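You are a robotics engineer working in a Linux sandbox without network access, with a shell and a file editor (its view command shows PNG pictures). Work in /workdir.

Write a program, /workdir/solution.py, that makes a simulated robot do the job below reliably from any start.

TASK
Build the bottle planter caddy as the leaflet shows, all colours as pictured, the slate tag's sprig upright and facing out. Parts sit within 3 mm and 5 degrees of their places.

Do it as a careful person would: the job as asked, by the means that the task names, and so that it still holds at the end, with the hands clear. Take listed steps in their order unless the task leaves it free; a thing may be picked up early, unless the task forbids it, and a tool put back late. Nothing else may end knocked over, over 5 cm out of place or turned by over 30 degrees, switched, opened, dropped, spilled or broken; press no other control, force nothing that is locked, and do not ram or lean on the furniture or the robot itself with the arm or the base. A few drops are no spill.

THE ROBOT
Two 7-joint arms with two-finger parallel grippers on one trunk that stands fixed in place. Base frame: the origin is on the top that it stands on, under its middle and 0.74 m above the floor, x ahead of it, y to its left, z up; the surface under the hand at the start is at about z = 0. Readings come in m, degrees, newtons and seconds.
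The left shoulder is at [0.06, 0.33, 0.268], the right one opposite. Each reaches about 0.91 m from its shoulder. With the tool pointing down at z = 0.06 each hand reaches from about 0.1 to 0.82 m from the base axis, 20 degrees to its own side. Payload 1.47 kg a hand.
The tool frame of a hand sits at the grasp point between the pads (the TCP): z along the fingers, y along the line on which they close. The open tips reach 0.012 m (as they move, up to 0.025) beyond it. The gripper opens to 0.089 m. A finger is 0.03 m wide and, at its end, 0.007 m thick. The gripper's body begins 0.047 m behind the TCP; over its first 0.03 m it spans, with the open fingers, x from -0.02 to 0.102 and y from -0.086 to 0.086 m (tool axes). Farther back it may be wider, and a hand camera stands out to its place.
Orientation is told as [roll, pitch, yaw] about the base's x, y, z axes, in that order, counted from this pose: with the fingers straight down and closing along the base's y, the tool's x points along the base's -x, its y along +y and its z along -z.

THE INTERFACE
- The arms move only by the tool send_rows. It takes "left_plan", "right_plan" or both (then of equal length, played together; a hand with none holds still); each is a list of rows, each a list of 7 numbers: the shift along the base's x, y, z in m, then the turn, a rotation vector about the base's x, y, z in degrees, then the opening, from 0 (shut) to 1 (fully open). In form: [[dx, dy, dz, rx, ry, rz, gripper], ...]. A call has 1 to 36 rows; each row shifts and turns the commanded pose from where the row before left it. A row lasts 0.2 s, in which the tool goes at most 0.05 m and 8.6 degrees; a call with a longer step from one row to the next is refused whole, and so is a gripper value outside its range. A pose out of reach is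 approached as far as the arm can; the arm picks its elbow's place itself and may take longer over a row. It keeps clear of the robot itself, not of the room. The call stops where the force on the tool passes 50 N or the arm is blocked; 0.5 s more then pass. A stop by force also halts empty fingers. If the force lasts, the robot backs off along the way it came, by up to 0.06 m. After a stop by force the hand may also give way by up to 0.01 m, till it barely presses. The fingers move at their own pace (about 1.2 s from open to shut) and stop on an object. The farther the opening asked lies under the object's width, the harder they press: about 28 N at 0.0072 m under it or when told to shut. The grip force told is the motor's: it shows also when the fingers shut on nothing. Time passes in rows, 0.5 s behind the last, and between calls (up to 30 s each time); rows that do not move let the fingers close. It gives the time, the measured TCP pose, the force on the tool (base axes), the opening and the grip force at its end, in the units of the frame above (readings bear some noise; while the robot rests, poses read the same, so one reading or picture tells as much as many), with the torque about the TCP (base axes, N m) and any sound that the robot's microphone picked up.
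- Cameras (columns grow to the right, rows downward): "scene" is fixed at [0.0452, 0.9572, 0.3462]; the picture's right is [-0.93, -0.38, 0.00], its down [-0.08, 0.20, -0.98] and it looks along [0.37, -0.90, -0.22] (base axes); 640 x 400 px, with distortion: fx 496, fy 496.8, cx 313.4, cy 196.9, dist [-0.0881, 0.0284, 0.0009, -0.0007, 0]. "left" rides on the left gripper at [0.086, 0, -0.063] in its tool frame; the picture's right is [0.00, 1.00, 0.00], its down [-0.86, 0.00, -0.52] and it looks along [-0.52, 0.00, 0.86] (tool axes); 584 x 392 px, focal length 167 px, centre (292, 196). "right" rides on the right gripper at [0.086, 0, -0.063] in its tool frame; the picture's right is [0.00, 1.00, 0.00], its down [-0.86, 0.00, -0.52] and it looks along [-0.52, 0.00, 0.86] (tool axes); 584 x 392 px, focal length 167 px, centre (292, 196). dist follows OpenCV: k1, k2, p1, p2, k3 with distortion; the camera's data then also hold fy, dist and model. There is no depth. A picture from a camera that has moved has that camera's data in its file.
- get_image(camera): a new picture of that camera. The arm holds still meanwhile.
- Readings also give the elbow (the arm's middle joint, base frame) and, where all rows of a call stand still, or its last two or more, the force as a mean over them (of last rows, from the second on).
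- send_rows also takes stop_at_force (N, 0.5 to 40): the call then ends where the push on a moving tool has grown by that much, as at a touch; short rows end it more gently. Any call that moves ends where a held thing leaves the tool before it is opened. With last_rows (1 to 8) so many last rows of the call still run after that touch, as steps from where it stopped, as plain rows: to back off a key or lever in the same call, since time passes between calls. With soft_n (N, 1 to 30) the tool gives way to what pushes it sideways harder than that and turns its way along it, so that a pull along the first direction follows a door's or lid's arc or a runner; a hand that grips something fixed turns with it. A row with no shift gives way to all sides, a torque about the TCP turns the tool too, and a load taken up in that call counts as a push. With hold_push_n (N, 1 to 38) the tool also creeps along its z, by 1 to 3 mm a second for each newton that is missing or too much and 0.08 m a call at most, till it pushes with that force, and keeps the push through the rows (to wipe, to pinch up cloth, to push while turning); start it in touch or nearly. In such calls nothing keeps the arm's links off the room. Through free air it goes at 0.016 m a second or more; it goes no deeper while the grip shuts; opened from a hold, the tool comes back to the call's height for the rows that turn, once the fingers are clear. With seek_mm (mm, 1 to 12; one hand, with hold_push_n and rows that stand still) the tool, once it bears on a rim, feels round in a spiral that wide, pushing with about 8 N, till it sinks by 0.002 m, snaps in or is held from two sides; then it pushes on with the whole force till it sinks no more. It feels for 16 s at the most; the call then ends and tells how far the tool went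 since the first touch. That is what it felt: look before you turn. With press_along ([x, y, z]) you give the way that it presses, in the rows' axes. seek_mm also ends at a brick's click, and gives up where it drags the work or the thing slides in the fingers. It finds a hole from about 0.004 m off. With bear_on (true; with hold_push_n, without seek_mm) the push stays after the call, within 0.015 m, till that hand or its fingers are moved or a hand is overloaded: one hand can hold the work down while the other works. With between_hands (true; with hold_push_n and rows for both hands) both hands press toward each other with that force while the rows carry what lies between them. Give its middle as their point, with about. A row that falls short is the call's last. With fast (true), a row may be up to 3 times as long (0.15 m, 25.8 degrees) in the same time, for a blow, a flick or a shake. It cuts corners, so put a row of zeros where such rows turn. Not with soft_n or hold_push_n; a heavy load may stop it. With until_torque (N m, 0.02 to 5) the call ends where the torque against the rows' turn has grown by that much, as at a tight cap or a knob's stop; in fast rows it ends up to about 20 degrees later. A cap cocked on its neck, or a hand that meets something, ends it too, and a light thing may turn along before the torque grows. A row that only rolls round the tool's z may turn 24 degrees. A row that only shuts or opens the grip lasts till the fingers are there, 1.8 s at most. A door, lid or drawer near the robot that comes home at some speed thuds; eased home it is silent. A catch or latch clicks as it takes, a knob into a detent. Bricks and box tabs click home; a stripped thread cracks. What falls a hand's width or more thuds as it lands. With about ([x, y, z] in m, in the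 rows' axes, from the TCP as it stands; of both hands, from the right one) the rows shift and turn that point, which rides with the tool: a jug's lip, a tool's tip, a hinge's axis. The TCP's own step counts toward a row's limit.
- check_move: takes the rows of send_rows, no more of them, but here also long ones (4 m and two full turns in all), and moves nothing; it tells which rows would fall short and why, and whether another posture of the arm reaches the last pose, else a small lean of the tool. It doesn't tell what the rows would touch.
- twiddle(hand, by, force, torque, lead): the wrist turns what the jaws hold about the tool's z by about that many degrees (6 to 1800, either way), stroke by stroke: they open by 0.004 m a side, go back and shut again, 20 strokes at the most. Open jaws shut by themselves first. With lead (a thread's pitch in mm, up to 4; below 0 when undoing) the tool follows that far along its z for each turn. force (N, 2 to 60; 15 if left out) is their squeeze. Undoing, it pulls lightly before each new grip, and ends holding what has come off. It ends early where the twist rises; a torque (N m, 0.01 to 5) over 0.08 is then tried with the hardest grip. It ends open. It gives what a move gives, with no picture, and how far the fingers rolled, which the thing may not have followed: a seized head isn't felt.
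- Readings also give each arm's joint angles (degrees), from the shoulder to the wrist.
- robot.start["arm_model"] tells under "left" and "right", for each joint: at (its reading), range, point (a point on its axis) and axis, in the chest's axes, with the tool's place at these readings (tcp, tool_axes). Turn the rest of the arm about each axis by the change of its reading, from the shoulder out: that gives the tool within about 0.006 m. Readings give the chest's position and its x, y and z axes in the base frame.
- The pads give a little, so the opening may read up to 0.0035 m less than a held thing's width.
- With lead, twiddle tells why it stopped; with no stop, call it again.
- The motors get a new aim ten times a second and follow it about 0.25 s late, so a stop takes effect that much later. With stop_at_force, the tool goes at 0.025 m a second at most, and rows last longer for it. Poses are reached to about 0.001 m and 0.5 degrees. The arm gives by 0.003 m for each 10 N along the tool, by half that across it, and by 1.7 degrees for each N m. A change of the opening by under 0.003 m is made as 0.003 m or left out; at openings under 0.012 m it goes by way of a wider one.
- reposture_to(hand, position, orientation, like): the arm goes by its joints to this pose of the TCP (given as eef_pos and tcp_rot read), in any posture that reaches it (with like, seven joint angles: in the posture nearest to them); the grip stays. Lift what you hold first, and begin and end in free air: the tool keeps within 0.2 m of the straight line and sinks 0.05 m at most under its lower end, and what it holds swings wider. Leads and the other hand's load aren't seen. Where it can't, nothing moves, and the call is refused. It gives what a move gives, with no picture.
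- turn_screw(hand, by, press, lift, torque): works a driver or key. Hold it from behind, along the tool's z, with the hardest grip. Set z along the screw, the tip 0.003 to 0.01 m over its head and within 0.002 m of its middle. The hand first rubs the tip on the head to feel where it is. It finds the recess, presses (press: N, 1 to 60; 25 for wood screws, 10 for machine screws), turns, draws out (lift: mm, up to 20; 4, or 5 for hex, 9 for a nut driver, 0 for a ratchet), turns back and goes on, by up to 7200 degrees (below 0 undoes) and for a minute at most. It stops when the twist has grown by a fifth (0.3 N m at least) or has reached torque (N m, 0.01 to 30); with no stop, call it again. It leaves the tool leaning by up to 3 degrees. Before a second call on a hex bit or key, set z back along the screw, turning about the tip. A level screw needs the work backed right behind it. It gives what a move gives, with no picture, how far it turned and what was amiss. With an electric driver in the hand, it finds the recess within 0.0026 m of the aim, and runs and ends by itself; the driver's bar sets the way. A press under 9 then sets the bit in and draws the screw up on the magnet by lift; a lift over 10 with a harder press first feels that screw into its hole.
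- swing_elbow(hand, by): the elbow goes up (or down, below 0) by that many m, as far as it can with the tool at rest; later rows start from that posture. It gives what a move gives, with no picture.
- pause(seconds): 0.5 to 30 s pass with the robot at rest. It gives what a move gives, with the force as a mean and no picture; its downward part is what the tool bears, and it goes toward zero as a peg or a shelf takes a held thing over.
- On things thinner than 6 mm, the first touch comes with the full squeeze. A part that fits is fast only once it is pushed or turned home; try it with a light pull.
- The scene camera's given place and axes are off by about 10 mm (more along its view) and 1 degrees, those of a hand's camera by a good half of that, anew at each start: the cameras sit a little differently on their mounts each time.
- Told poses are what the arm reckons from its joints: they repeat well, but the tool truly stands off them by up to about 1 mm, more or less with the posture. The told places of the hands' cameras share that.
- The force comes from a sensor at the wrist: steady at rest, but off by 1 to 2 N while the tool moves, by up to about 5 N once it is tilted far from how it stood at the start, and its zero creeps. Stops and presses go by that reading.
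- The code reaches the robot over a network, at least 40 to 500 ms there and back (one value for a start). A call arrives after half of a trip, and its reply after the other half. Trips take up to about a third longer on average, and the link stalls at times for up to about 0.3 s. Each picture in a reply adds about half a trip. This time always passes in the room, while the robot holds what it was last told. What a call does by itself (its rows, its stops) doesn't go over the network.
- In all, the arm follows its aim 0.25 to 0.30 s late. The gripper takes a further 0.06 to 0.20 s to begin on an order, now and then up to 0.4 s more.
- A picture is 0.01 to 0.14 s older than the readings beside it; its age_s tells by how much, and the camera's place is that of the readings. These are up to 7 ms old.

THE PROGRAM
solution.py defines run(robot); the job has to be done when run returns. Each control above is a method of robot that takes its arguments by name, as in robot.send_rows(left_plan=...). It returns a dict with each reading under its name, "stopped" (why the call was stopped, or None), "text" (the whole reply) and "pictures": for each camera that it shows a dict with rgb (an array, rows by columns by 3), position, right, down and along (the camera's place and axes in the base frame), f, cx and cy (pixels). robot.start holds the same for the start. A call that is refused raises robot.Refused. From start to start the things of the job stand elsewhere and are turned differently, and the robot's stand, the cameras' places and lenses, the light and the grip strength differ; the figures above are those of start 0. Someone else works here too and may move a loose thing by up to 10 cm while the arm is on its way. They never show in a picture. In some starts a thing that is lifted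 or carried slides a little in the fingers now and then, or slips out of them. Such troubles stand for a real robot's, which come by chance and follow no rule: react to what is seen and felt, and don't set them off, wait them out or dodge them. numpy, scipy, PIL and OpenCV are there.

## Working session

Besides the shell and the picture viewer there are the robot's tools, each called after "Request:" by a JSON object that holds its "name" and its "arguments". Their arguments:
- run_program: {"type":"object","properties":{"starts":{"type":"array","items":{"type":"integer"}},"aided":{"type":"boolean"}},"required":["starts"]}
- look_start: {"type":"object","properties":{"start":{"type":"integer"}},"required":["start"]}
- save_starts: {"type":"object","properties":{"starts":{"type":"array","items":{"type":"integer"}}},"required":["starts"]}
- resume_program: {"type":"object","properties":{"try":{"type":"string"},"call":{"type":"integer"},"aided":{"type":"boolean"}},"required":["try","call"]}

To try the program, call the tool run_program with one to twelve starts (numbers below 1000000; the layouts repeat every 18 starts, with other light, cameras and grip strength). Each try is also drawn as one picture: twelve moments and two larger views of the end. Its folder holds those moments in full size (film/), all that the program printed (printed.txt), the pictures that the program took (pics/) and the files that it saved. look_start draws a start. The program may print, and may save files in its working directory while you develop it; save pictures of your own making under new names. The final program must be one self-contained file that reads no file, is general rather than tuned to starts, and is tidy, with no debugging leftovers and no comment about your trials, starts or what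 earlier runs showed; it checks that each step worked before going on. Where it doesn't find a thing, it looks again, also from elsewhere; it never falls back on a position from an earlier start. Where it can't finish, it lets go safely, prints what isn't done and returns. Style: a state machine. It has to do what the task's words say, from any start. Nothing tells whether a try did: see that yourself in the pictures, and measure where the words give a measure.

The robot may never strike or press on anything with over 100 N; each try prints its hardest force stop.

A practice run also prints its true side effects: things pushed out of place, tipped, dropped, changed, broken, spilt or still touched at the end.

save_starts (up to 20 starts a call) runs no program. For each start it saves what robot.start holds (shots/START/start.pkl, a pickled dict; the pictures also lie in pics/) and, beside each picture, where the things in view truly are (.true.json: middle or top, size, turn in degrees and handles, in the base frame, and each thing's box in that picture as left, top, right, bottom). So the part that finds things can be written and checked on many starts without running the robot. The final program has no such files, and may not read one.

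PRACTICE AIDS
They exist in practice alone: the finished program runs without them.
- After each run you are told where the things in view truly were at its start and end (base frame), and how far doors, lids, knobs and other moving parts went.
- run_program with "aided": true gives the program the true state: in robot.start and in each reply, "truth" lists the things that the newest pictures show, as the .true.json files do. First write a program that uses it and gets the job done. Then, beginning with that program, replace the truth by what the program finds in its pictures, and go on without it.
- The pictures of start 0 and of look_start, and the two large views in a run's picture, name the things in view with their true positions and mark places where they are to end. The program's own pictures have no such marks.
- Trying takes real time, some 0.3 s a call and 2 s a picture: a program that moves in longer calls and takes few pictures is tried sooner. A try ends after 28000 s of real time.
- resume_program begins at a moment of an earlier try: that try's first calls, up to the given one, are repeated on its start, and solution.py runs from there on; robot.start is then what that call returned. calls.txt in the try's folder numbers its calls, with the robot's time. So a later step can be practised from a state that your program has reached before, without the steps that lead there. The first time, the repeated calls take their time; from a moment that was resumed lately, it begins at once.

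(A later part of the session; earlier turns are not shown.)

```bash
cd /workdir/dev; sed -n 331,600p p3_vision.py
```

```text
    rows, best = np.arange(len(points)), np.clip(merit.argmax(1), 1, len(offsets) - 2)
    before, at, after = (steep[rows, best + i] for i in (-1, 0, 1))
    found = offsets[best] + 0.125 * (before - after) / np.minimum(before - 2 * at + after, -1e-9)
    return points, slopes, found, np.where(merit.max(1) > 0, distinct[rows, best], 0)


def fit(shape, frame, views, spread, window=5 * MM, blockers=(), about=None, cameras=()):
    """Refines a pose until the shape's edges lie on those in the pictures.

    spread tells how far the pose may plausibly be off: three shifts (mm) and three turns (degrees)
    in the frame `about`, by default a level one in the shape's middle.  The mounts of the listed
    cameras are refined too.
    Returns the pose and the share of the edge samples that the pictures confirm (NaN if too few show).
    """
    if about is None:
        about = shift(*apply(frame, shape.middle[None])[0]) @ turn('z', np.degrees(np.arctan2(frame[1, 0], frame[0, 0])))
    axes, pivot = about[:3, :3], about[:3, 3]
    stiffness = np.concatenate([np.multiply(spread, [MM] * 3 + [np.pi / 180] * 3)] + [MOUNT_ERROR / 2] * len(cameras)) ** -2
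    moved, support = np.zeros(len(stiffness)), 0.0
    clears = [view.clear([part for part in blockers if hides(part, view, shape, frame)]) for view in views]
    for width in np.r_[np.geomspace(window, 0.7 * MM, 5), 0.7 * MM]:
        jacobians, misses, weights, scales = [], [], [], []
        for view, clear in zip(views, clears):
            points, slopes, found, distinct = edge_equations(view, clear, shape, frame, width)
            blocks = [slopes @ axes, np.cross(points - pivot, slopes) @ axes]
            for camera in cameras:
                own = -view.pose[:3, :3] * (view.camera is camera)
                blocks += [slopes @ own, np.cross(points - view.eye, slopes) @ own]
            jacobians.append(np.hstack(blocks))
            misses.append(found)
            weights.append(distinct)
            scales.append(np.maximum(0.3, 0.3 * width * np.linalg.norm(slopes, axis=1)))
        if sum(map(len, misses)) < max(12, len(shape.edges) // 10):
            return frame, np.nan
        jacobian, miss, weight, tolerance = map(np.concatenate, (jacobians, misses, weights, scales))
        step = np.zeros(len(stiffness))
        for attempt in range(6):
            loose = tolerance * (3 if attempt < 2 else 1)
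            trust = weight / (loose ** 2 + (miss - jacobian @ step) ** 2) / 6
            step = np.linalg.solve(jacobian.T @ (trust[:, None] * jacobian) + np.diag(stiffness),
                                   jacobian.T @ (trust * miss) - stiffness * moved)
        moved += step
        frame = shift(*pivot) @ nudge(np.r_[axes @ step[:3], axes @ step[3:6]]) @ shift(*-pivot) @ frame
        pivot = pivot + axes @ step[:3]
        for i, camera in enumerate(cameras, 1):
            camera.error = camera.error @ nudge(step[6 * i:6 * i + 6])
        support = np.mean(weight * (np.abs(miss - jacobian @ step) < 0.7))
    return frame, support


def hides(part, view, shape, frame):
    """Whether the part lies between the camera and some of the shape."""
    if part.pose is None:
        return False
    targets = apply(frame, shape.skin[::7])
    steps = np.arange(0.01, 0.25, 0.008)[:, None, None]
    rays = targets + steps * unit(view.eye - targets)
    return part.shape.distance(apply(inverse(part.pose), rays)).min() < 0


def colour_match(part, frame, views, blockers=()):
    """The share of the part's colour inside its silhouette, less that just outside it."""
    sums = np.zeros((2, 2))
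    for view in views:
        clear = view.clear([other for other in blockers if hides(other, view, part.shape, frame)])
        inside = view.silhouette(part.shape.solids, frame)
        band = view.silhouette(part.shape.solids, frame, 5) & ~view.silhouette(part.shape.solids, frame, 1)
        likeness = view.likeness(part.colour)
        if part.kind is PLANT:
            pot, leaves = (view.silhouette(solids, frame) for solids in (part.shape.solids[:1], part.shape.solids[1:]))
            pot &= ~leaves | (apply(inverse(frame), view.eye[None])[0, 2] < POT_HEIGHT)
            likeness = np.maximum(likeness * ~pot, view.likeness('pot') * (pot | ~inside))
        sums += [(likeness[mask & clear].sum(), np.sum(mask & clear)) for mask in (inside, band)]
    shares = sums[:, 0] / np.maximum(sums[:, 1], 30)
    return shares[0] - 0.7 * shares[1]


def best_views(views, point, count):
    """The views that show a point from nearest by."""
    showing = [view for view in views if view.project(point[None])[1][0] > 0.03
               and sample(view.clear(), view.project(point[None])[0])[0]]
    return sorted(showing, key=lambda view: np.linalg.norm(view.eye - point))[:count]


# ------------------------------------------------------------------ telling the parts apart

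PROOF = {CUP: 0.55, NECK: 0.88, PLANT: 0.16, TAG: 0.95, BOARD: 0.7, HANDLE: 0.75}


def measure(part, frame, views, blockers=(), reach=8, askew=False):
    """Fits a loose part near a pose.  Returns how well the pictures bear it out, and the pose."""
    spread = (reach,) * 6 if askew else (reach, reach, 5, 12, 5, reach) if part.kind is HANDLE else (reach, reach, 1, 0.5, 0.5, reach)
    frame, support = fit(part.shape, frame, views, spread, blockers=blockers)
    return np.nan_to_num(support) * colour_match(part, frame, views, blockers), frame


def misfit(part, frame, goal):
    """How far the part's farthest point is from where it would be at the goal."""
    points = part.shape.corners * (0, 0, 1) if part.kind.round else part.shape.corners
    return np.linalg.norm(apply(frame, points) - apply(goal @ part.kind.twins, points), axis=-1).max(1).min()


def overlap(part, frame, other):
    """Whether the part would take up the other's room.  What is built already has hollows, in which it may sit."""
    core = part.shape.middle + 0.6 * (part.shape.skin - part.shape.middle)
    inside = other.shape.distance(apply(inverse(other.pose) @ frame, core)) < 0
    return inside.mean() > (0.85 if other.seated and other.kind is not part.kind else 0)


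def merit_of(sighting):
    return sighting[0]


def resting_sightings(part, cloud, views, known):
    """Merits and poses for a part that lies in one of its usual ways."""
    sightings = []
    for frame in proposals(part.kind, cloud)[:10]:
        near = best_views(views, apply(frame, part.shape.middle[None])[0], 6)
        best = max((measure(part, frame @ doubt, near, known) for doubt in [np.eye(4), *DOUBTS.get(part.kind, ())]), key=merit_of)
        sightings.append(measure(part, best[1], near, known) if best[0] > LEAST_MERIT else best)
    return sightings


def tumbled_sightings(part, views, area, known):
    """Merits and poses for a part that may lie in any way."""
    def tried(frame):
        near = best_views(views, apply(frame, part.shape.middle[None])[0], 6)
        return max((measure(part, frame @ end, near, known, askew=True) for end in ends), key=merit_of)

    ends = [np.eye(4), OVERTURNS[part.kind]] if part.kind in (CUP, BOARD) else [np.eye(4)]
    sightings = [tried(frame) for frame in tumbled_proposals(part, views, area, known)]
    for jolt in jolts(part.shape, np.random.default_rng(0), 20, 8 * MM) if sightings else ():
        sightings.append(tried(max(sightings, key=merit_of)[1] @ jolt))
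    return [(merit, frame @ OVERTURNS[HANDLE] if part.kind is HANDLE and frame[2, 2] < 0 else frame) for merit, frame in sightings]


def locate(missing, views, area, known):
    """Gives each missing part the best place in the area that no other part has taken."""
    candidates = []
    for colour in dict.fromkeys(part.colour for part in missing):
        cloud = ColourCloud(views, colour, area, known)
        for part in {part.kind: part for part in missing if part.colour == colour}.values():
            candidates += [(*sighting, part) for sighting in resting_sightings(part, cloud, views, known)]
    known = list(known)
    for merit, frame, example in sorted(candidates, key=merit_of, reverse=True):
        alike = [part for part in missing if (part.kind, part.colour) == (example.kind, example.colour) and part.pose is None]
        if alike and merit > LEAST_MERIT and not any(overlap(example, frame, other) for other in known):
            alike[0].pose, alike[0].merit = frame, merit
            known.append(alike[0])


def relocate(part, views, area, known):
    """Gives a lost part its best pose in the area, if any is convincing.  The usual ways of lying are favoured."""
    cloud = ColourCloud(views, part.colour, area, known)
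    sightings = [(*sighting, False) for sighting in resting_sightings(part, cloud, views, known)]
    if part.kind is not BASE:
        sightings += [(0.8 * merit, frame, True) for merit, frame in tumbled_sightings(part, views, area, known)]
    sightings = [sighting for sighting in sightings if not any(overlap(part, sighting[1], other) for other in known)]
    print('  relocate', part.name, round(part.merit, 2), [(round(m, 2), np.int32(apply(f, part.shape.middle[None])[0] * 1000).tolist(), round(angle_between(UP, f[:3, 2])), a) for a in (False, True) for m, f, _ in sorted([s for s in sightings if s[2] == a], key=merit_of)[-1:]])
    merit, part.pose, part.askew = max([(max(LEAST_MERIT, 0.33 * part.merit), None, part.askew), *sightings], key=merit_of)
    part.merit = part.merit or merit


def turn_to_sprig(frame, view):
    """The tag's pose with the sprig upright on its front.  If none shows, the front is the hidden face."""
    reverse = turn('z', 180)
    frame = frame @ OVERTURNS[TAG] if frame[2, 2] < -0.5 else frame
    frame = frame @ reverse if (view.eye - frame[:3, 3]) @ frame[:3, 1] > 0 else frame
    poses = [frame] if frame[2, 2] > 0.9 and frame[2, 3] > 5 * MM else [frame, frame @ OVERTURNS[TAG]]
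    upper_face = np.mgrid[-16:17, -2.5:-2:1, 28:45].reshape(3, -1).T * MM
    shades = [np.log(sample(view.smooth, view.project(apply(option, upper_face))[0]).mean(1) + 1e-3) for option in poses]
    contrasts = np.ptp(np.percentile(shades, (15, 85), axis=1), axis=0)
    return poses[contrasts.argmax()] if contrasts.max() > 0.5 else frame @ reverse


def confirmed(part, goal, views):
    """Whether the pictures show the part at its goal.  A succulent has few edges and is told by its colour."""
    frame, support = fit(part.shape, goal, views, (2, 2, 1, 3, 3, 1))
    colour = colour_match(part, goal, views)
    print('  check', part.name, len(views), round(1000 * misfit(part, frame, goal), 1), round(support, 2), round(colour, 2))
    return colour + support * (part.kind is not PLANT) > PROOF[part.kind] and misfit(part, frame, goal) < 6 * MM


# ---------------------------------------------------------------------- everything else

def back_edge(views):
    """How far ahead the bench meets the wall: the line along it at which the colour changes most in all views."""
    area, steps = Area((0.61, -0.7), (0.95, 1.0)), 0
    for view in views:
        shades = area.picture(view, np.log(view.smooth), 0)
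        usable = (area.picture(view, np.float32(view.clear()), 0) > 0.99) & (np.hypot(area.x - view.eye[0], area.y - view.eye[1]) < 0.5)
        steps += np.sum((shades[2:] - shades[:-2]) * (usable[2:] & usable[:-2])[..., None], axis=1)
    return area.x[np.linalg.norm(steps, axis=1).argmax() + 1, 0]


def stereo_points(one, other, masks):
    """The points that two views agree on, where the pictures show some texture."""
    baseline, focal, size, farthest = other.eye - one.eye, 150.0, 480, 0.5
    across = unit(baseline)
    down = unit(np.cross(-UP, across))
    axes = np.array([across, down, np.cross(across, down)]).T
    lens = np.array([[focal, 0, size / 2], [0, focal, size / 2], [0, 0, 1]])
    greys, frees = [], []
    for view, mask in zip((one, other), masks):
        mapping = view.lens @ view.pose[:3, :3].T @ axes @ inverse(lens)
        shade = warp(np.log(view.smooth.mean(2) + 0.01), mapping, (size, size))
        frees.append(cv2.erode(warp(np.uint8(mask), mapping, (size, size)), np.ones((5, 5))) > 0)
        greys.append(shade)
    span = focal * np.linalg.norm(baseline)
    least, count = int(span / farthest), 16 * int(np.ceil(span * (1 / 0.13 - 1 / farthest) / 16))
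    padded = [np.pad(np.uint8(np.clip(180 + 50 * (grey - np.median(grey[free])), 0, 255)), ((0, 0), (least + count, 0)))
              for grey, free in zip(greys, frees)]
    matcher = cv2.StereoSGBM_create(least, count, 5, P1=200, P2=1200, disp12MaxDiff=1, preFilterCap=20,
                                    uniquenessRatio=15, speckleWindowSize=60, speckleRange=1, mode=cv2.STEREO_SGBM_MODE_HH4)
    disparity = matcher.compute(*padded)[:, least + count:] / 16
    textured = cv2.blur(np.abs(cv2.Sobel(greys[0], cv2.CV_32F, 1, 0)), (3, 3)) > 0.25
    rows, columns = np.nonzero((disparity > least) & frees[0] & textured)
    disparity = disparity[rows, columns]
    shared = sample(frees[1], np.c_[columns - disparity, rows])
    rays = np.c_[columns, rows, np.ones(len(rows))] @ (axes @ inverse(lens)).T
    return (one.eye + rays * (span / disparity)[:, None])[shared]


def height_map(views, area, parts):
    """The height of whatever stands in each cell besides the parts, where several pairs of views agree on it."""
    votes = np.zeros((*area.counts, int(0.33 / area.cell)), np.uint8)
    masks = {view: view.clear(parts) for view in views}
    for one, other in itertools.combinations(views, 2):
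        if 0.05 < np.linalg.norm(one.eye - other.eye) < 0.2:
            points = stereo_points(one, other, (masks[one], masks[other]))
            cells = np.rint((points - (*area.low, 0)) / area.cell).astype(int)
            hit = np.zeros(votes.shape, bool)
            hit[tuple(cells[np.all((cells >= 0) & (cells < votes.shape), axis=1)].T)] = True
            votes += hit
    solid = votes >= 2
    solid[..., :3] = False
    lumps = ndimage.label(ndimage.binary_dilation(solid))[0]
    solid &= np.bincount(lumps[solid], minlength=lumps.max() + 1)[lumps] >= 25
    density = ndimage.gaussian_filter(np.float32(votes), 0.7)
    solid &= density > 0.55 * ndimage.maximum_filter(density, 5)
    return np.max(solid * np.arange(solid.shape[2]), axis=2) * area.cell
```

```bash
cd /workdir/dev; cat p4_scene.py p5_arm.py p6_plan.py
```

```text
# ------------------------------------------------------------------------------ the scene

BENCH = (-0.03, -0.55), (0.72, 1.0)
ARM_FOOT_RADIUS = 66 * MM
TALLEST_LOOSE = 85 * MM


class Scene:
    """Everything that the hands must keep clear of: the parts, the arms' feet and a map of the rest."""

    def __init__(self, parts, feet):
        self.parts, self.feet = parts, feet
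        self.area = Area((-0.15, -0.75), (0.8, 1.1), 6 * MM)
        self.gaps = np.ones((1, 1, 1), np.float32)
        self.wall = np.inf

    def known(self, *besides):
        return [part for part in self.parts if part.pose is not None and part not in besides]

    def ceiling(self):
        """The height of the tallest thing that may stand where it is not expected."""
        adrift = [part.top() for part in self.known() if part.seated and self.parts[0].pose is None]
        return max([TALLEST_LOOSE, *adrift])

    def map_the_rest(self, views):
        self.wall = back_edge(views) - 5 * MM
        heights = height_map(views, self.area, self.known())
        for x, y in self.feet:
            heights[np.hypot(self.area.x - x, self.area.y - y) < 0.11] = 0
        heights = np.maximum(heights, ndimage.maximum_filter(heights * (heights > 0.15), 5))
        empty = np.arange(0.5, 75) * self.area.cell > heights[..., None]
        outside, inside = (ndimage.distance_transform_edt(cells) for cells in (empty, ~empty))
        self.gaps = np.float32(outside - np.maximum(inside - 1.5, 0)) * self.area.cell

    def gap(self, points, *besides):
        """How far each point is from the nearest obstacle, up to 5 cm.

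        The map blurs things, so only their cores count as solid.  The table and the arms' feet are
        known exactly, so a gap to them counts fivefold.
        """
        flat = points.reshape(-1, 3)
        gap = ndimage.map_coordinates(self.gaps, (flat - (*self.area.low, 0)).T / self.area.cell, order=1, mode='nearest')
        gap = np.minimum(np.minimum(gap, 0.05), np.minimum(5 * flat[:, 2], self.wall - flat[:, 0]))
        for x, y in self.feet:
            gap = np.minimum(gap, 5 * np.maximum(np.hypot(flat[:, 0] - x, flat[:, 1] - y) - ARM_FOOT_RADIUS, flat[:, 2] - 0.2))
        for part in self.known(*besides):
            corners = apply(part.pose, part.shape.corners)
            near = np.arange(len(flat))
            for axis in (2, 1, 0):
                values = flat[near, axis]
                near = near[(values > corners[:, axis].min() - 0.05) & (values < corners[:, axis].max() + 0.05)]
            gap[near] = np.minimum(gap[near], part.shape.distance(apply(inverse(part.pose), flat[near])) - MM)
        return gap.reshape(points.shape[:-1])


# -------------------------------------------------------------------------------- the arm

class Trouble(Exception):
    """A step did not go as planned."""


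def resample(poses, length, degrees):
    """Evenly spaced poses along a path, without its first pose."""
    poses = np.array(poses)
    rotations = Rotation.from_matrix(poses[:, :3, :3])
    efforts = np.maximum(np.linalg.norm(np.diff(poses[:, :3, 3], axis=0), axis=1) / length,
                         np.degrees((rotations[1:] * rotations[:-1].inv()).magnitude()) / degrees)
    marks = np.r_[0, np.cumsum(efforts + 1e-9)]
    wanted = np.linspace(0, marks[-1], int(np.ceil(marks[-1])) + 1)[1:]
    return stack(Slerp(marks, rotations)(wanted), np.array([np.interp(wanted, marks, axis) for axis in poses[:, :3, 3].T]).T)


class Arm:
    """One arm.  Its stations are polar: radius and azimuth about its foot, height, the tool's
    spin against the azimuth (0 to 360 spans the wrist's range) and two angles of lean."""

    SHORTEST, LONGEST = 0.097, 0.635

    def __init__(self, robot, name):
        self.robot, self.name, self.side = robot, name, 1 if name == 'left' else -1
        self.shoulder = np.add(robot.start['arm_model'][name]['point'][0], robot.start['chest position'])
        self.camera = Camera()
        self.opening = FULL_OPENING
        self.refused = []
        self.read(robot.start)

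    def read(self, reply):
        self.pose = shift(*reply[f'{self.name}_eef_pos']) @ turn('xyz', reply[f'{self.name}_tcp_rot']) @ TOOL_DOWN
        self.width = reply[f'{self.name}_grip_width']
        self.force = np.array(reply[f'{self.name}_ft_force'])
        self.joints = np.array(reply[f'{self.name}_joint angles'])

    # Geometry

    def stations(self, poses, spin_near=180):
        offset = poses[:, :2, 3] - self.shoulder[:2]
        azimuth = np.degrees(np.arctan2(offset[:, 1], offset[:, 0]))
        local = Rotation.from_rotvec(np.outer(-azimuth, UP), degrees=True).as_matrix() @ (poses @ TOOL_DOWN)[:, :3, :3]
        lean = unit(np.cross(UP, local[:, :, 2])) * angle_between(UP, local[:, :, 2])[:, None]
        spun = Rotation.from_rotvec(-lean, degrees=True).as_matrix() @ local
        spin = (np.degrees(np.arctan2(spun[:, 1, 0], spun[:, 0, 0])) - spin_near + 180) % 360 + spin_near - 180
        return np.c_[np.linalg.norm(offset, axis=1), azimuth, poses[:, 2, 3], spin, lean[:, :2]]

    def poses(self, stations):
        radius, azimuth, height, spin, *lean = np.array(stations, float).T
        swing, tilt, roll = (Rotation.from_rotvec(vectors, degrees=True) for vectors in
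                             (np.outer(azimuth, UP), np.c_[lean[0], lean[1], 0 * spin], np.outer(spin, UP)))
        return stack(swing * tilt * roll, swing.apply(np.c_[radius, 0 * radius, height]) + (*self.shoulder[:2], 0)) @ TOOL_DOWN

    @property
    def station(self):
        return self.stations(self.pose[None], 180 + self.side * self.joints[6])[0]

    def wrists(self, poses):
        """Where the wrist's middle lies for these tool poses, with the elbow upright."""
        along = poses[:, :3, 2]
        flange = poses[:, :3, 3] - 0.247 * along
        inward = unit((self.shoulder - poses[:, :3, 3]) * (1, 1, 0))
        return flange + 0.076 * unit(inward - along * np.sum(inward * along, 1, keepdims=True))

    def within_reach(self, poses):
        """The poses, drawn in toward the shoulder where the arm is too short for them."""
        offset = self.wrists(poses) - self.shoulder
        excess = np.hypot(offset[:, 0], offset[:, 1]) - np.sqrt(np.maximum(self.LONGEST ** 2 - offset[:, 2] ** 2, 0))
        drawn = poses.copy()
        drawn[:, :3, 3] -= np.maximum(excess, 0)[:, None] * unit(offset * (1, 1, 0))
        return drawn

    def sweep(self, start, end):
        """Closely spaced poses between two stations."""
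        span = np.abs(np.subtract(end, start))
        count = int(max(span / (0.015, 2.5, 0.015, 6, 4, 4))) + 2
        return self.within_reach(self.poses(np.linspace(start, end, count)))

    # Motion

    def rows(self, poses):
        steps = [difference(before, after) for before, after in zip([self.pose, *poses], poses)]
        return [[*map(float, np.r_[step[:3], np.degrees(step[3:])]), float(self.opening / FULL_OPENING)] for step in steps]

    def can_follow(self, legs):
        """Asks the robot whether it could follow these legs from where it is.  Remembers where not."""
        poses = np.concatenate([resample(leg, 0.15, 35) for leg in legs])[:36]
        rows = np.array(self.rows(poses))
        allowed = (np.cumsum(np.linalg.norm(rows[:, :3], axis=1)) < 3.9) & (np.cumsum(np.linalg.norm(rows[:, 3:6], axis=1)) < 700)
        text = self.robot.check_move(**{f'{self.name}_plan': rows[allowed].tolist()})['text']
        short = re.search(r'short: rows? (\d+)', text)
        if short:
            self.refused.append(poses[int(short.group(1)) - 1])
        return not short

    def send(self, path, step, **options):
        """Follows a path from the present pose.  Returns why the robot stopped, if it did."""
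        rows = self.rows(resample([self.pose, *path], step, 7))
        for first in range(0, len(rows), 36):
            reply = self.robot.send_rows(**{f'{self.name}_plan': rows[first:first + 36]}, **options)
            self.read(reply)
            if reply['stopped']:
                return reply['stopped']
        return None

    def move(self, path, step=40 * MM, **options):
        """Follows a path to its end."""
        stopped = self.send(path, step, **options)
        miss = difference(self.pose, path[-1])
        if stopped or np.linalg.norm(miss[:3]) > 6 * MM or np.linalg.norm(miss[3:]) > np.radians(3):
            self.refused.append(path[-1])
            raise Trouble(f'the {self.name} hand did not arrive ({stopped or "out of reach"})')

    def follow(self, legs, step=40 * MM):
        for leg in legs:
            self.move(leg, step)
            self.straighten()

    def swing_to(self, station):
        self.follow([self.sweep(self.station, station)])

    def straighten(self):
        """Brings the elbow back into the arm's upright plane, in steps so small that the tool hardly stirs."""
        for _ in range(8):
            if abs(self.joints[2]) < 18:
                break
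            x, y, _ = self.wrists(self.pose[None])[0] - self.shoulder
            like = self.joints.copy()
            like[[0, 2]] += np.clip(np.array([-self.side * np.degrees(np.arctan2(y, x)), 0]) - like[[0, 2]], -25, 25)
            orientation = Rotation.from_matrix((self.pose @ TOOL_DOWN)[:3, :3]).as_euler('xyz', degrees=True)
            try:
                self.read(self.robot.reposture_to(hand=self.name, position=self.pose[:3, 3].tolist(),
                                                  orientation=orientation.tolist(), like=like.tolist()))
            except self.robot.Refused:
                break

    def settle(self, goal, point=np.eye(4), tolerance=0.35 * MM):
        """Corrects the pose, short of any touch, until a point that rides with the tool is where the goal puts it."""
        for _ in range(4):
            miss = difference(self.pose @ point, goal @ point)
            if np.linalg.norm(miss[:2]) < tolerance and abs(miss[2]) < 1.5 * MM and np.linalg.norm(miss[3:]) < np.radians(0.4):
                break
            overshoot = 0.35 * miss[:3] * (np.linalg.norm(miss[:2]) < 1.2 * MM)
            if self.send([shift(*-overshoot) @ goal], 4 * MM, stop_at_force=5):
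                break

    def press(self, force):
        """Pushes straight down for a while, and gives way to the sides."""
        self.read(self.robot.send_rows(**{f'{self.name}_plan': self.rows([self.pose] * 12)},
                                       hold_push_n=force, press_along=[0, 0, -1], soft_n=1))

    def open_to(self, opening):
        self.opening = float(np.clip(opening, 0, FULL_OPENING))
        self.send([self.pose], MM)

    def look(self):
        picture = self.robot.get_image(camera=self.name)['pictures'][self.name]
        return View(self.camera, picture, self.pose, self.width)


# ------------------------------------------------------------------------------- planning

BITE = 10 * MM
RELEASE_PLAY = 9 * MM
TRAVEL_GAP = 22 * MM
AWKWARD = 8


class Grip:
    """A way to hold a part: the tool's pose in the part's frame and the fingers' opening before they shut."""

    def __init__(self, hold, lean, play):
        self.tool = hold.frame @ turn('y', lean) @ TOOL_DOWN @ shift(0, 0, BITE - tip_reach(hold.width))
        self.width, self.opening = hold.width, min(hold.width + 2 * play, FULL_OPENING)
        self.cost = hold.cost + 0.5 * (play < 5 * MM)


@functools.lru_cache(maxsize=None)
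def grips(kind):
    """The grips at which only the pads touch the part."""
    every = [Grip(hold, lean, play) for hold in kind.holds for lean in hold.leans for play in (8 * MM, 3.5 * MM)]
    return [grip for grip in every if kind.shape.distance(apply(grip.tool, BODY_SKIN)).min() > 8 * MM]


def pose_costs(scene, arm, tools, opening, *besides):
    """How awkward each tool pose is for the arm; infinite where it is out of reach or not clear."""
    stations, wrists = arm.stations(tools), arm.wrists(tools)
    lean, stretch = np.hypot(*stations[:, 4:].T), np.linalg.norm(wrists - arm.shoulder, axis=1)
    to_other = np.hypot(tools[:, 0, 3] - arm.shoulder[0], tools[:, 1, 3] + arm.shoulder[1])
    possible = ((lean < 55) & (np.abs(tools[:, 2, 1]) < 0.6) & (np.abs(stations[:, 1]) < 130)
                & (stretch > arm.SHORTEST) & (stretch < arm.LONGEST) & (to_other > 0.2))
    gaps = np.zeros((len(tools), 1))
    if possible.any():
        found = scene.gap(apply(tools[possible], hand_skin(opening)), *besides)
        gaps = np.zeros((len(tools), found.shape[1]))
        gaps[possible] = found
    least = np.minimum(gaps.min(1), scene.gap(wrists, *besides) - 0.03)
    excesses = (lean / 30, (np.abs(stations[:, 3] - 180) - 140) / 35, (stretch - 0.58) / 0.05, (0.2 - stretch) / 0.05,
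                (0.32 - to_other) / 0.1, (15 * MM - least) / (7 * MM))
    costs = np.sum(np.maximum(excesses, 0) ** 2, axis=0) + 10 * np.mean(np.maximum(1 - gaps / 0.03, 0), axis=1)
    costs += np.sum(np.maximum(1 - gaps / (5 * MM), 0), axis=1)
    for refused in arm.refused:
        apart = (np.sum((tools[:, :2, 3] - refused[:2, 3]) ** 2, axis=1) / 0.08 ** 2
                 + np.sum((tools[:, :3, :3] - refused[:3, :3]) ** 2, axis=(1, 2)) / 0.3)
        costs += 2 * np.exp(-apart) + 8 * np.exp(-25 * apart)
    return np.where(possible & (least >= 0), costs, np.inf)


class Transfer:
    """One way to bring a part to its goal: the arm, the grip, and which twins of the part are taken and set down."""

    def __init__(self, cost, arm, grip, taken, placed):
        self.cost, self.arm, self.grip, self.taken, self.placed = cost, arm, grip, taken, placed


def transfers(scene, arms, part, start, goal):
    """The best transfer for each arm and grip, cheapest first."""
    found, twins = [], part.kind.twins
    for arm, grip in itertools.product(arms, grips(part.kind)):
        picks, places = start @ twins @ grip.tool, goal @ twins @ grip.tool
        if max(picks[:, 2, 2].min(), places[:, 2, 2].min()) > -0.57:
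            continue
        pick_costs = pose_costs(scene, arm, picks, grip.opening, part) + 20 * (picks[:, 2, 1] * part.kind.round) ** 2
        if np.isinf(pick_costs).all():
            continue
        pick_spins, place_spins = arm.stations(picks)[:, 3], arm.stations(places)[:, 3]
        costs = ((pick_costs + np.abs(pick_spins - arm.station[3]) / 500)[:, None] + np.abs(pick_spins[:, None] - place_spins) / 500
                 + pose_costs(scene, arm, places, grip.width + RELEASE_PLAY, part))
        taken, placed = np.unravel_index(costs.argmin(), costs.shape)
        if np.isfinite(costs.min()):
            found.append(Transfer(costs.min() + grip.cost + 0.5 * (arm is not arms[0]), arm, grip, twins[taken], twins[placed]))
    return sorted(found, key=lambda transfer: transfer.cost)


def route(scene, arm, start, goal, skin, *besides):
    """The lowest clear way between two stations, as legs up, across and down; None if there is none."""
    lowest = max(start[2], goal[2])
    for height, inward in itertools.product(np.arange(lowest, max(lowest + 0.01, 0.46), 0.02), (False, True)):
        corners = np.array([start, start, (start + goal) / 2, goal, goal])
        corners[1:4, 2] = height
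        corners[2, 0] = 0.33 if inward else corners[2, 0]
        up, first, second, down = (arm.sweep(a, b) for a, b in zip(corners, corners[1:]))
        across = np.concatenate([first, second])
        points = apply(across, skin)
        if (points[..., 2].min() > scene.ceiling() + 10 * MM and scene.gap(points, *besides).min() > TRAVEL_GAP
                and scene.gap(arm.wrists(across), *besides).min() > 0.049
                and all(scene.gap(apply(leg, skin), *besides).min() > -3 * MM for leg in (up[1:], down[:-1]))):
            return [leg for leg in (up, across, down) if np.ptp(leg, axis=0).max() > MM]
    return None


def halfway_place(scene, arms, part, goal):
    """A vacant place at which to stand the part and take it anew, when no one grip serves; None if there is none."""
    places = [other.origin for other in scene.parts[1:] if other.origin is not None
              and (other.kind is part.kind or part.kind.round and other.kind.round and abs(other.origin[2, 3]) < 4 * MM)]
    options = [(np.inf, None)]
    for place in places:
        if misfit(part, part.pose, place) > 10 * MM and not any(overlap(part, place, other) for other in scene.known(part)):
            legs = [transfers(scene, arms, part, *ends) for ends in ((part.pose, place), (place, goal))]
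            options.append((legs[0][0].cost + legs[1][0].cost if all(legs) else np.inf, place))
    return min(options, key=lambda option: option[0])[1]


def better_place_for_base(scene, arms, parts):
    """A place near by to which to slide the base, if the tag or the handle can hardly be fitted where it lies."""
    base = parts[0]

    def outlook(frame):
        future = copy.copy(scene)
        future.parts = [copy.copy(part) for part in parts]
        future.parts[0].pose, costs = frame, [0]
        for part in future.parts[1:]:
            if part.kind in (TAG, HANDLE) and part.pose is not None:
                costs.append(min([option.cost for option in transfers(future, arms, part, part.pose, frame @ part.seat)] + [30]))
            part.pose = frame @ part.seat
        return sum(costs)

    present = outlook(base.pose)
    if present < AWKWARD:
        return None
    upper = base.shape.skin[base.shape.skin[:, 2] > BASE_FLOOR]
    options = [(present - 2, None)]
    for (x, y), yaw in itertools.product([(0, 0), *circle(0, 0, 0, 45 * MM, 12)[:, :2]], (0, -14, 14, -27, 27)):
        frame = base.pose @ shift(x, y, 0) @ turn('z', yaw)
        if scene.gap(apply(frame, upper), base).min() > 10 * MM:
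            options.append((outlook(frame) + abs(yaw) / 25, frame))
    return min(options, key=lambda option: option[0])[1]
```

```bash
cd /workdir/dev; cat p7_job.py
```

```text
# -------------------------------------------------------------------------------- the job

SURVEY_HEIGHT = 0.35
SURVEY_ARCS = {'left': ((0.27, -60, 100, 7), (0.52, 90, -50, 11)), 'right': ((0.27, -40, 70, 6), (0.52, 60, -15, 7))}
SEARCHES = ((0.2, 0.23, (60, 180, 300)), (0.4, 0.33, (240, 120)))
FOLDED, PARKED = 0.29, 0.42
SLIDES = np.arange(0, 22, 3) * MM
PECKS = np.array([(0, 0), (1, 0), (-1, 0), (0, 1), (0, -1), (1, 1), (-1, -1), (1, -1), (-1, 1),
                  (2, 0), (-2, 0), (0, 2), (0, -2)]) * 1.1 * MM
MOST_TRIES, MOST_TROUBLES = 8, 30


class Job:
    """The state machine.  Each state is a method that returns the next state, or None at the end."""

    def __init__(self, robot):
        self.robot = robot
        self.arms = [Arm(robot, 'left'), Arm(robot, 'right')]
        self.parts = leaflet_parts()
        self.base = self.part = self.parts[0]
        self.scene = Scene(self.parts, [arm.shoulder[:2] for arm in self.arms])
        self.transfer = None
        self.source = None      # where the part in hand was taken from
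        self.gripped = None     # its pose in the tool frame when it was taken
        self.held = None        # and its pose there now
        self.setbacks = 0       # the troubles since it was taken

    def run(self):
        state, troubles = self.survey, 0
        while state:
            try:
                state = state()
            except (Trouble, self.robot.Refused) as trouble:
                print(f'{self.part.name}: {trouble}')
                troubles += 1
                state = None if state == self.finish else self.recover if troubles < MOST_TROUBLES else self.finish
        missing = [part.name for part in self.parts if not part.seated]
        print(f'Not done: {", ".join(missing)}.' if missing else 'The caddy is built.')

    # States

    def survey(self):
        """Looks over the whole bench, calibrates the cameras, and finds the parts and the obstacles.

        The tag stands in the tightest spot, so its surroundings are looked at from all sides.
        """
        for arm in self.arms:
            arm.move([lifted(arm.pose, max(SURVEY_HEIGHT - arm.pose[2, 3], MM))])
        self.park(self.arms[1])
        views = self.look_over_bench()
        for arm in self.arms:
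            own = [view for view in views if view.camera is arm.camera]
            balance_colour(arm.camera, own)
            calibrate_on_features(arm.camera, own)
        locate([self.base], views, Area(*BENCH), [])
        if self.base.pose is None:
            self.base.tries += 4
            raise Trouble('not found')
        self.calibrate_on_base(best_views(views, self.base.middle(), 16))
        locate(self.parts[1:], views, Area(*BENCH), [self.base])
        for part in self.scene.known():
            if part.kind is TAG:
                part.pose = part.pose @ turn('z', 180 * (part.pose[0, 1] < 0))
                views += self.look_round(self.nearest_arm(part.middle()), part.middle(), 0.33, range(30, 360, 60))
            part.origin = part.pose if part.pose[2, 2] > 0.99 else None
        self.scene.map_the_rest(views)
        return self.lay_base

    def lay_base(self):
        """Looks at the base from near by, and has it moved if it lies where the job can't be done."""
        for arm in self.arms[:]:
            if np.linalg.norm(self.base.middle() - arm.shoulder) < 0.7:
                self.calibrate_on_base(self.look_round(arm, self.base.middle(), 0.14, (45, 135, 225, 315)))
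        self.base.waypoint = better_place_for_base(self.scene, self.arms, self.parts)
        self.base.seated = self.base.waypoint is None
        return self.choose

    def choose(self):
        """Takes the next of the leaflet's steps."""
        self.part = next((part for part in self.parts if not part.seated), self.part)
        if self.part.seated or self.part.tries >= MOST_TRIES:
            return self.finish
        return self.search if self.base.pose is None or self.part.pose is None else self.plan

    def search(self):
        """Looks for the base or the part: round where it was, from farther off, then over the whole bench."""
        part = self.base if self.base.pose is None else self.part
        others = [other for other in self.scene.known(*self.load) if not (other.seated and part is self.base)]
        views = []
        for reach, height, spins in SEARCHES if part.last_seen is not None else ():
            centre = apply(part.last_seen, part.shape.middle[None])[0]
            views += self.look_round(self.arm if self.load else self.nearest_arm(centre), centre, height, spins)
            if part is not self.base and confirmed(part, self.goal(), views):
                part.pose, part.seated = self.goal(), True
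                return self.choose
            locate([part], views, Area(centre[:2] - reach - part.shape.size, centre[:2] + reach + part.shape.size), others)
            if part.pose is not None:
                break
        if part.pose is None and not self.load:
            locate([part], self.look_over_bench(), Area(*BENCH), others)
        if part.pose is None:
            self.part.tries += 3
            raise Trouble(f'the {part.name} is not to be found')
        if part is self.base:
            self.move_work(part.last_seen, part.pose)
        return self.carry if self.load else self.lay_base if self.part is self.base else self.choose

    def plan(self):
        """Chooses an arm and a grip with which the robot can fetch the part and set it down."""
        part = self.part
        for _ in range(12):
            options = transfers(self.scene, self.arms, part, part.pose, self.goal())
            if not options:
                break
            self.transfer = options[0]
            self.use(self.transfer.arm)
            if all(self.arm.can_follow(legs) for legs in self.rehearsals()):
                return self.approach
        if part is self.base:
            part.seated = True
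            return self.choose
        part.tries += 1
        part.waypoint = halfway_place(self.scene, self.arms, part, self.goal()) if part.waypoint is None else None
        raise Trouble('no one grip serves to fetch it and set it down')

    def approach(self):
        """Hovers over the part and makes sure that it is still where it was."""
        part, arm = self.part, self.arm
        arm.opening = FULL_OPENING
        self.travel(self.hover(self.pick_pose()))
        view = arm.look()
        frame, merit = measure(part, part.pose, [view], self.scene.known(part), reach=4)
        print('  seen', part.name, round(merit, 2), round(part.merit, 2), np.round(difference(part.pose, frame)[:3] * 1000, 1))
        if merit < 0.35 * part.merit:
            part.lose()
            raise Trouble('it is not where it was')
        expected, part.pose = part.pose, turn_to_sprig(frame, view) if part.kind is TAG else frame
        if misfit(part, part.pose, expected) > 8 * MM:
            part.tries += 1
            return self.choose
        return self.grip

    def grip(self):
        """Lowers the open fingers round the part, feeling for anything in the way, and shuts them."""
        part, arm, grip = self.part, self.arm, self.transfer.grip
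        part.tries += 1
        pick = self.pick_pose()
        lead = shift(*0.03 * unit(UP - pick[2, 1] * pick[:3, 1])) @ pick
        arm.opening = grip.opening
        arm.move([lifted(lead, max(arm.pose[2, 3] - lead[2, 3] - 0.01, 0))], 5 * MM)
        if arm.send([lead, pick], 4 * MM, stop_at_force=5) and arm.pose[2, 3] > pick[2, 3] + 3 * MM:
            arm.refused.append(pick)
            raise Trouble('the fingers met something on their way down')
        arm.settle(pick, tolerance=0.7 * MM)
        arm.open_to(grip.width - 12 * MM)
        if not self.holding():
            raise Trouble(f'the fingers shut to {arm.width:.3f} m')
        self.source, self.setbacks = part.pose, 0
        held = inverse(arm.pose) @ part.pose @ self.transfer.taken
        if part is self.base:
            self.held = held
            return self.slide_base
        held[1, 3] -= apply(held, part.shape.middle[None] * (1, 1, 0))[0, 1]
        frame = fit(part.shape, arm.pose @ held, [arm.look()], (2, 0.4, 2, 0.3, 1.5, 0.3), 4 * MM, about=arm.pose)[0]
        self.held = self.gripped = inverse(arm.pose) @ frame
        self.rise()
        return self.carry

    def slide_base(self):
        """Slides the base over the bench, held by the wood between two of its pockets."""
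        arm, base = self.arm, self.base
        arm.send([base.waypoint @ inverse(self.held)], 2 * MM)
        base.pose, base.seated = arm.pose @ self.held, True
        self.let_go()
        self.calibrate_on_base(self.look_round(arm, base.middle(), 0.14, (90, 180, 270)))
        return self.choose

    def carry(self):
        """Brings the part over its place, and looks at how it lies in the fingers and where the base is."""
        part, arm = self.part, self.arm
        for _ in range(8):
            places = self.goal() @ part.kind.twins @ inverse(self.held)
            costs = pose_costs(self.scene, arm, places, self.transfer.grip.width + RELEASE_PLAY, part)
            costs += np.abs(arm.stations(places)[:, 3] - arm.station[3]) / 500
            if np.isinf(costs.min()):
                break
            self.transfer.placed = part.kind.twins[costs.argmin()]
            over = self.hover(self.place_pose(), part.kind.depth)
            if arm.can_follow(self.way_to(over) + [[over, self.place_pose()]]):
                self.travel(over)
                if not self.sight() and part.waypoint is None:
                    aside = self.base.pose[:3, 1] * np.sign((arm.shoulder - over[:3, 3]) @ self.base.pose[:3, 1])
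                    self.travel(shift(*0.06 * aside + 0.02 * UP) @ over)
                    self.sight()
                    self.travel(over)
                return self.seat
        raise Trouble('no way to set it down as it is held')

    def seat(self):
        """Lowers the part into its place by touch.  Where it lands on the rim, tries again a little to one side."""
        part, arm, depth = self.part, self.arm, self.part.kind.depth
        arm.settle(lifted(self.place_pose(), self.height()), self.held, tolerance=1.5 * MM)
        if arm.send([lifted(self.place_pose(), depth + 6 * MM)], 4 * MM, stop_at_force=4):
            arm.move([lifted(arm.pose, 6 * MM)], 3 * MM)
        for along, across in PECKS:
            self.sight()
            closing = arm.pose[:3, 1]
            place = shift(*along * np.cross(closing, UP) + across * closing) @ self.place_pose()
            arm.settle(lifted(place, self.height()), self.held)
            arm.send([lifted(place, -3 * MM)], MM, stop_at_force=3)
            self.check_hold()
            if self.height() < depth - 3 * MM:
                arm.press(4)
            self.check_hold()
            self.measure_load(arm.look())
            print('  seated?', round(misfit(part, part.pose, self.goal()) * 1000, 1), round(self.height() * 1000, 1))
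            if misfit(part, part.pose, self.goal()) < depth / 2:
                return self.release
            arm.move([lifted(arm.pose, max(depth - self.height(), 0) + 5 * MM)], 3 * MM)
        raise Trouble('it does not go in')

    def release(self):
        """Lets go and draws back."""
        part, next_state = self.part, self.verify if self.part.waypoint is None else self.choose
        part.pose, part.waypoint = self.goal() @ self.transfer.placed, None
        self.let_go()
        return next_state

    def verify(self):
        """Checks that the part sits in its place."""
        part = self.part
        if not confirmed(part, part.pose, [self.arm.look()]):
            part.lose()
            raise Trouble('it does not seem to sit in its place')
        part.seated = True
        return self.choose

    def recover(self):
        """Draws the hand back after any trouble.  With the part still in hand it tries again, then puts it back."""
        if self.load and self.part is not self.base and self.holding() and self.setbacks < 5:
            self.setbacks += 1
            if self.setbacks > 2:
                self.part.waypoint = self.source
            self.rise()
            return self.search if self.base.pose is None else self.carry
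        if self.load:
            self.put_down()
        self.let_go()
        return self.choose if self.base.merit or self.base.tries >= MOST_TRIES else self.survey

    def finish(self):
        """Leaves the hands empty and clear of the work."""
        if self.load:
            self.put_down()
            self.let_go()
        self.park(self.arm)

    # Helpers

    @property
    def arm(self):
        """The arm at work.  The other one is parked."""
        return self.arms[0]

    @property
    def load(self):
        return () if self.held is None else (self.part,)

    def use(self, arm):
        if arm is not self.arm:
            self.park(self.arm)
            self.arms.reverse()
            arm.swing_to((FOLDED, *arm.station[1:]))

    def nearest_arm(self, point):
        return min(self.arms, key=lambda arm: np.linalg.norm(point - arm.shoulder) + 0.1 * (arm is not self.arm))

    def park(self, arm):
        """Swings the folded arm to its own side, then stretches it so that its elbow leaves the middle free."""
        station = np.array([FOLDED, 85 * arm.side, 0.38, 180, 0, 0])
        legs = route(self.scene, arm, arm.station, station, hand_skin(arm.opening))
        if legs is not None:
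            arm.follow(legs)
            arm.swing_to((PARKED, *station[1:]))

    def skin(self):
        """Points on the hand and its load, in the tool frame."""
        if self.held is None:
            return hand_skin(FULL_OPENING)
        return np.vstack([hand_skin(self.transfer.grip.opening), apply(self.held, self.part.shape.skin)])

    def way_to(self, tool):
        legs = route(self.scene, self.arm, self.arm.station, self.arm.stations(tool[None])[0], self.skin(), *self.load)
        if legs is None:
            self.arm.refused.append(tool)
            raise Trouble('no clear way')
        return legs

    def travel(self, tool):
        self.arm.follow(self.way_to(tool), 40 * MM if self.held is None else 30 * MM)
        self.check_hold()

    def hover(self, tool, least=0.0):
        """The pose over this one at which the hand and its load are above all that stands near."""
        points = apply(tool, self.skin())
        start = max(least + 15 * MM, self.scene.ceiling() + 15 * MM - points[:, 2].min())
        for height in start + np.arange(0, 0.25, 5 * MM):
            if self.scene.gap(points + height * UP, *self.load).min() > 12 * MM and (
                    self.held is not None or points[:, 2].min() + height > self.part.top() + 25 * MM):
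                break
        return self.arm.within_reach(lifted(tool, height)[None])[0]

    def rise(self):
        """Lifts the load clear of its place."""
        self.arm.move([self.hover(self.arm.pose, self.part.kind.depth)], 10 * MM)
        self.check_hold()

    def put_down(self):
        """Lowers whatever the hand still holds till it touches, and gives the part up as lost."""
        if self.holding():
            self.arm.send([lifted(self.arm.pose, -self.arm.pose[2, 3])], 4 * MM, stop_at_force=4)
        self.part.pose = self.arm.pose @ self.held
        self.part.lose()

    def let_go(self):
        """Opens the fingers a little and lifts them above the part."""
        arm = self.arm
        if self.transfer and arm.opening < self.transfer.grip.width:
            arm.open_to(self.transfer.grip.width + RELEASE_PLAY)
        self.held = None
        points = apply(arm.pose, hand_skin(arm.opening))
        top = max(TALLEST_LOOSE, self.part.top() if self.part.pose is not None else 0)
        arm.move(arm.within_reach(lifted(arm.pose, max(top + 0.03 - points[:, 2].min(), 0.01))[None]), 10 * MM)
        arm.opening = FULL_OPENING

    def holding(self):
        return -6 * MM < self.arm.width - self.transfer.grip.width < 4 * MM

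    def check_hold(self):
        if self.held is not None:
            self.part.pose = self.arm.pose @ self.held
            if not self.holding():
                raise Trouble('it has left the fingers')

    def goal(self):
        """Where the present part is to go."""
        if self.part.waypoint is not None:
            return self.part.waypoint
        if self.part.kind is HANDLE:
            left, right = (apply(part.pose, BOARD_SHOULDER * UP[None])[0] for part in self.parts if part.kind is BOARD)
            return shift(*(left + right) / 2) @ turn('z', np.degrees(np.arctan2(*(right - left)[1::-1])))
        return self.base.pose @ self.part.seat

    def pick_pose(self):
        return self.part.pose @ self.transfer.taken @ self.transfer.grip.tool

    def place_pose(self):
        return self.goal() @ self.transfer.placed @ inverse(self.held)

    def height(self):
        """How far the load is above its place."""
        return self.arm.pose[2, 3] - self.place_pose()[2, 3]

    def rehearsals(self):
        """Rough ways from where the hand is to where it will take the part, and to where it will leave it."""
        for tool in (self.pick_pose(), self.goal() @ self.transfer.placed @ self.transfer.grip.tool):
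            end = self.arm.stations(tool[None])[0]
            end[2] = max(self.arm.station[2], end[2] + 0.09)
            across = self.arm.sweep(self.arm.station, end)
            yield [across, [across[-1], tool]]

    def look_over_bench(self):
        views = []
        for arm in self.arms[:]:
            self.use(arm)
            for radius, first, last, count in SURVEY_ARCS[arm.name]:
                way = 1 if last > first else -1
                for i, azimuth in enumerate(np.linspace(first, last, count)):
                    spin = 180 - 90 * way + (-30, 0, 30, 0)[i % 4]
                    self.travel(arm.poses([(radius, azimuth, SURVEY_HEIGHT, spin, -10 * way * (i % 2), 8 - 8 * (i % 3))])[0])
                    views.append(arm.look())
        return views

    def look_round(self, arm, point, height, spins):
        """Pictures from above a point, with the camera on different sides of it."""
        self.use(arm)
        radius, azimuth = arm.stations(shift(*point)[None] @ TOOL_DOWN)[0, :2]
        views = []
        for spin in spins if arm.station[3] < 180 else spins[::-1]:
            tools = arm.within_reach(arm.poses([(max(radius, 0.24), azimuth, z, spin, 0, 0) for z in np.arange(height, 0.46, 0.02)]))
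            points = apply(tools, self.skin())
            clear = (self.scene.gap(points, *self.load).min(1) > TRAVEL_GAP) & (points[..., 2].min(1) > self.scene.ceiling() + 15 * MM)
            if clear.any():
                self.travel(tools[clear.argmax()])
                views.append(arm.look())
                views[-1].load = [copy.copy(part) for part in self.load]
        return views

    def calibrate_on_base(self, views):
        cameras = [arm.camera for arm in self.arms if any(view.camera is arm.camera for view in views)]
        self.base.pose = fit(BASE.shape, self.base.pose, views, (10, 10, 0.2, 0.05, 0.05, 5),
                             blockers=self.scene.known(self.base), cameras=cameras)[0]

    def move_work(self, before, after):
        """Notes a new pose of the base, and of what stands in it."""
        for part in self.scene.known(self.base):
            if part.seated:
                part.pose = after @ inverse(before) @ part.pose
        self.base.pose, self.base.seated = after, True

    def measure_load(self, view):
        """Measures how far the part has slid down between the fingers.  In a funnel that does not matter."""
        part, tool = self.part, self.arm.pose
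        if not part.kind.funnel:
            spread = (1.5, 0.4, 2, 0.3, 4 if part.kind is HANDLE else 1.5, 0.3)
            starts = [lifted(tool @ self.gripped, -slide) for slide in SLIDES] + [tool @ self.held]
            frames, supports = zip(*[fit(part.shape, start, [view], spread, 3 * MM, about=tool) for start in starts])
            best = np.argmax(np.nan_to_num(supports) - 4 * np.array([np.linalg.norm((frame - starts[-1])[:3, 3]) for frame in frames]))
            print('  held', part.name, np.int32(np.nan_to_num(supports) * 100), best, np.round(difference(self.gripped, inverse(tool) @ frames[best]) * ([1000] * 3 + [57.3] * 3), 1))
            self.held = inverse(tool) @ frames[best]
        part.pose = tool @ self.held

    def measure_work(self, view):
        """Measures the base and the boards in it.  Tells whether the picture shows enough of them."""
        view.load = [copy.copy(part) for part in self.load]
        frame, support = fit(BASE.shape, self.base.pose, [view], (3, 3, 0.3, 0.05, 0.05, 1), 4 * MM, self.scene.known(self.base, *self.load))
        print('  base', round(support, 2), np.round(difference(self.base.pose, frame) * ([1000] * 3 + [57.3] * 3), 1))
        if np.isnan(support):
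            return False
        if support < 0.35:
            self.base.lose()
            raise Trouble('the base has moved')
        self.move_work(self.base.pose, frame)
        for board in self.parts:
            if board.kind is BOARD and board.seated and self.part.kind is HANDLE:
                frame, support = fit(board.shape, board.pose, [view], (0.3, 0.3, 0.3, 0.5, 0.5, 0.5), 3 * MM, about=board.pose)
                print('  board', round(support, 2), np.round((apply(frame, BOARD_SHOULDER * UP[None]) - apply(board.pose, BOARD_SHOULDER * UP[None]))[0] * 1000, 1))
                board.pose = frame if support > 0.4 else board.pose
        return True

    def sight(self):
        """Measures the load and the work in one picture.  Tells whether the work shows in it."""
        view = self.arm.look()
        self.measure_load(view)
        return self.part.waypoint is None and self.measure_work(view)


def run(robot):
    Job(robot).run()
```

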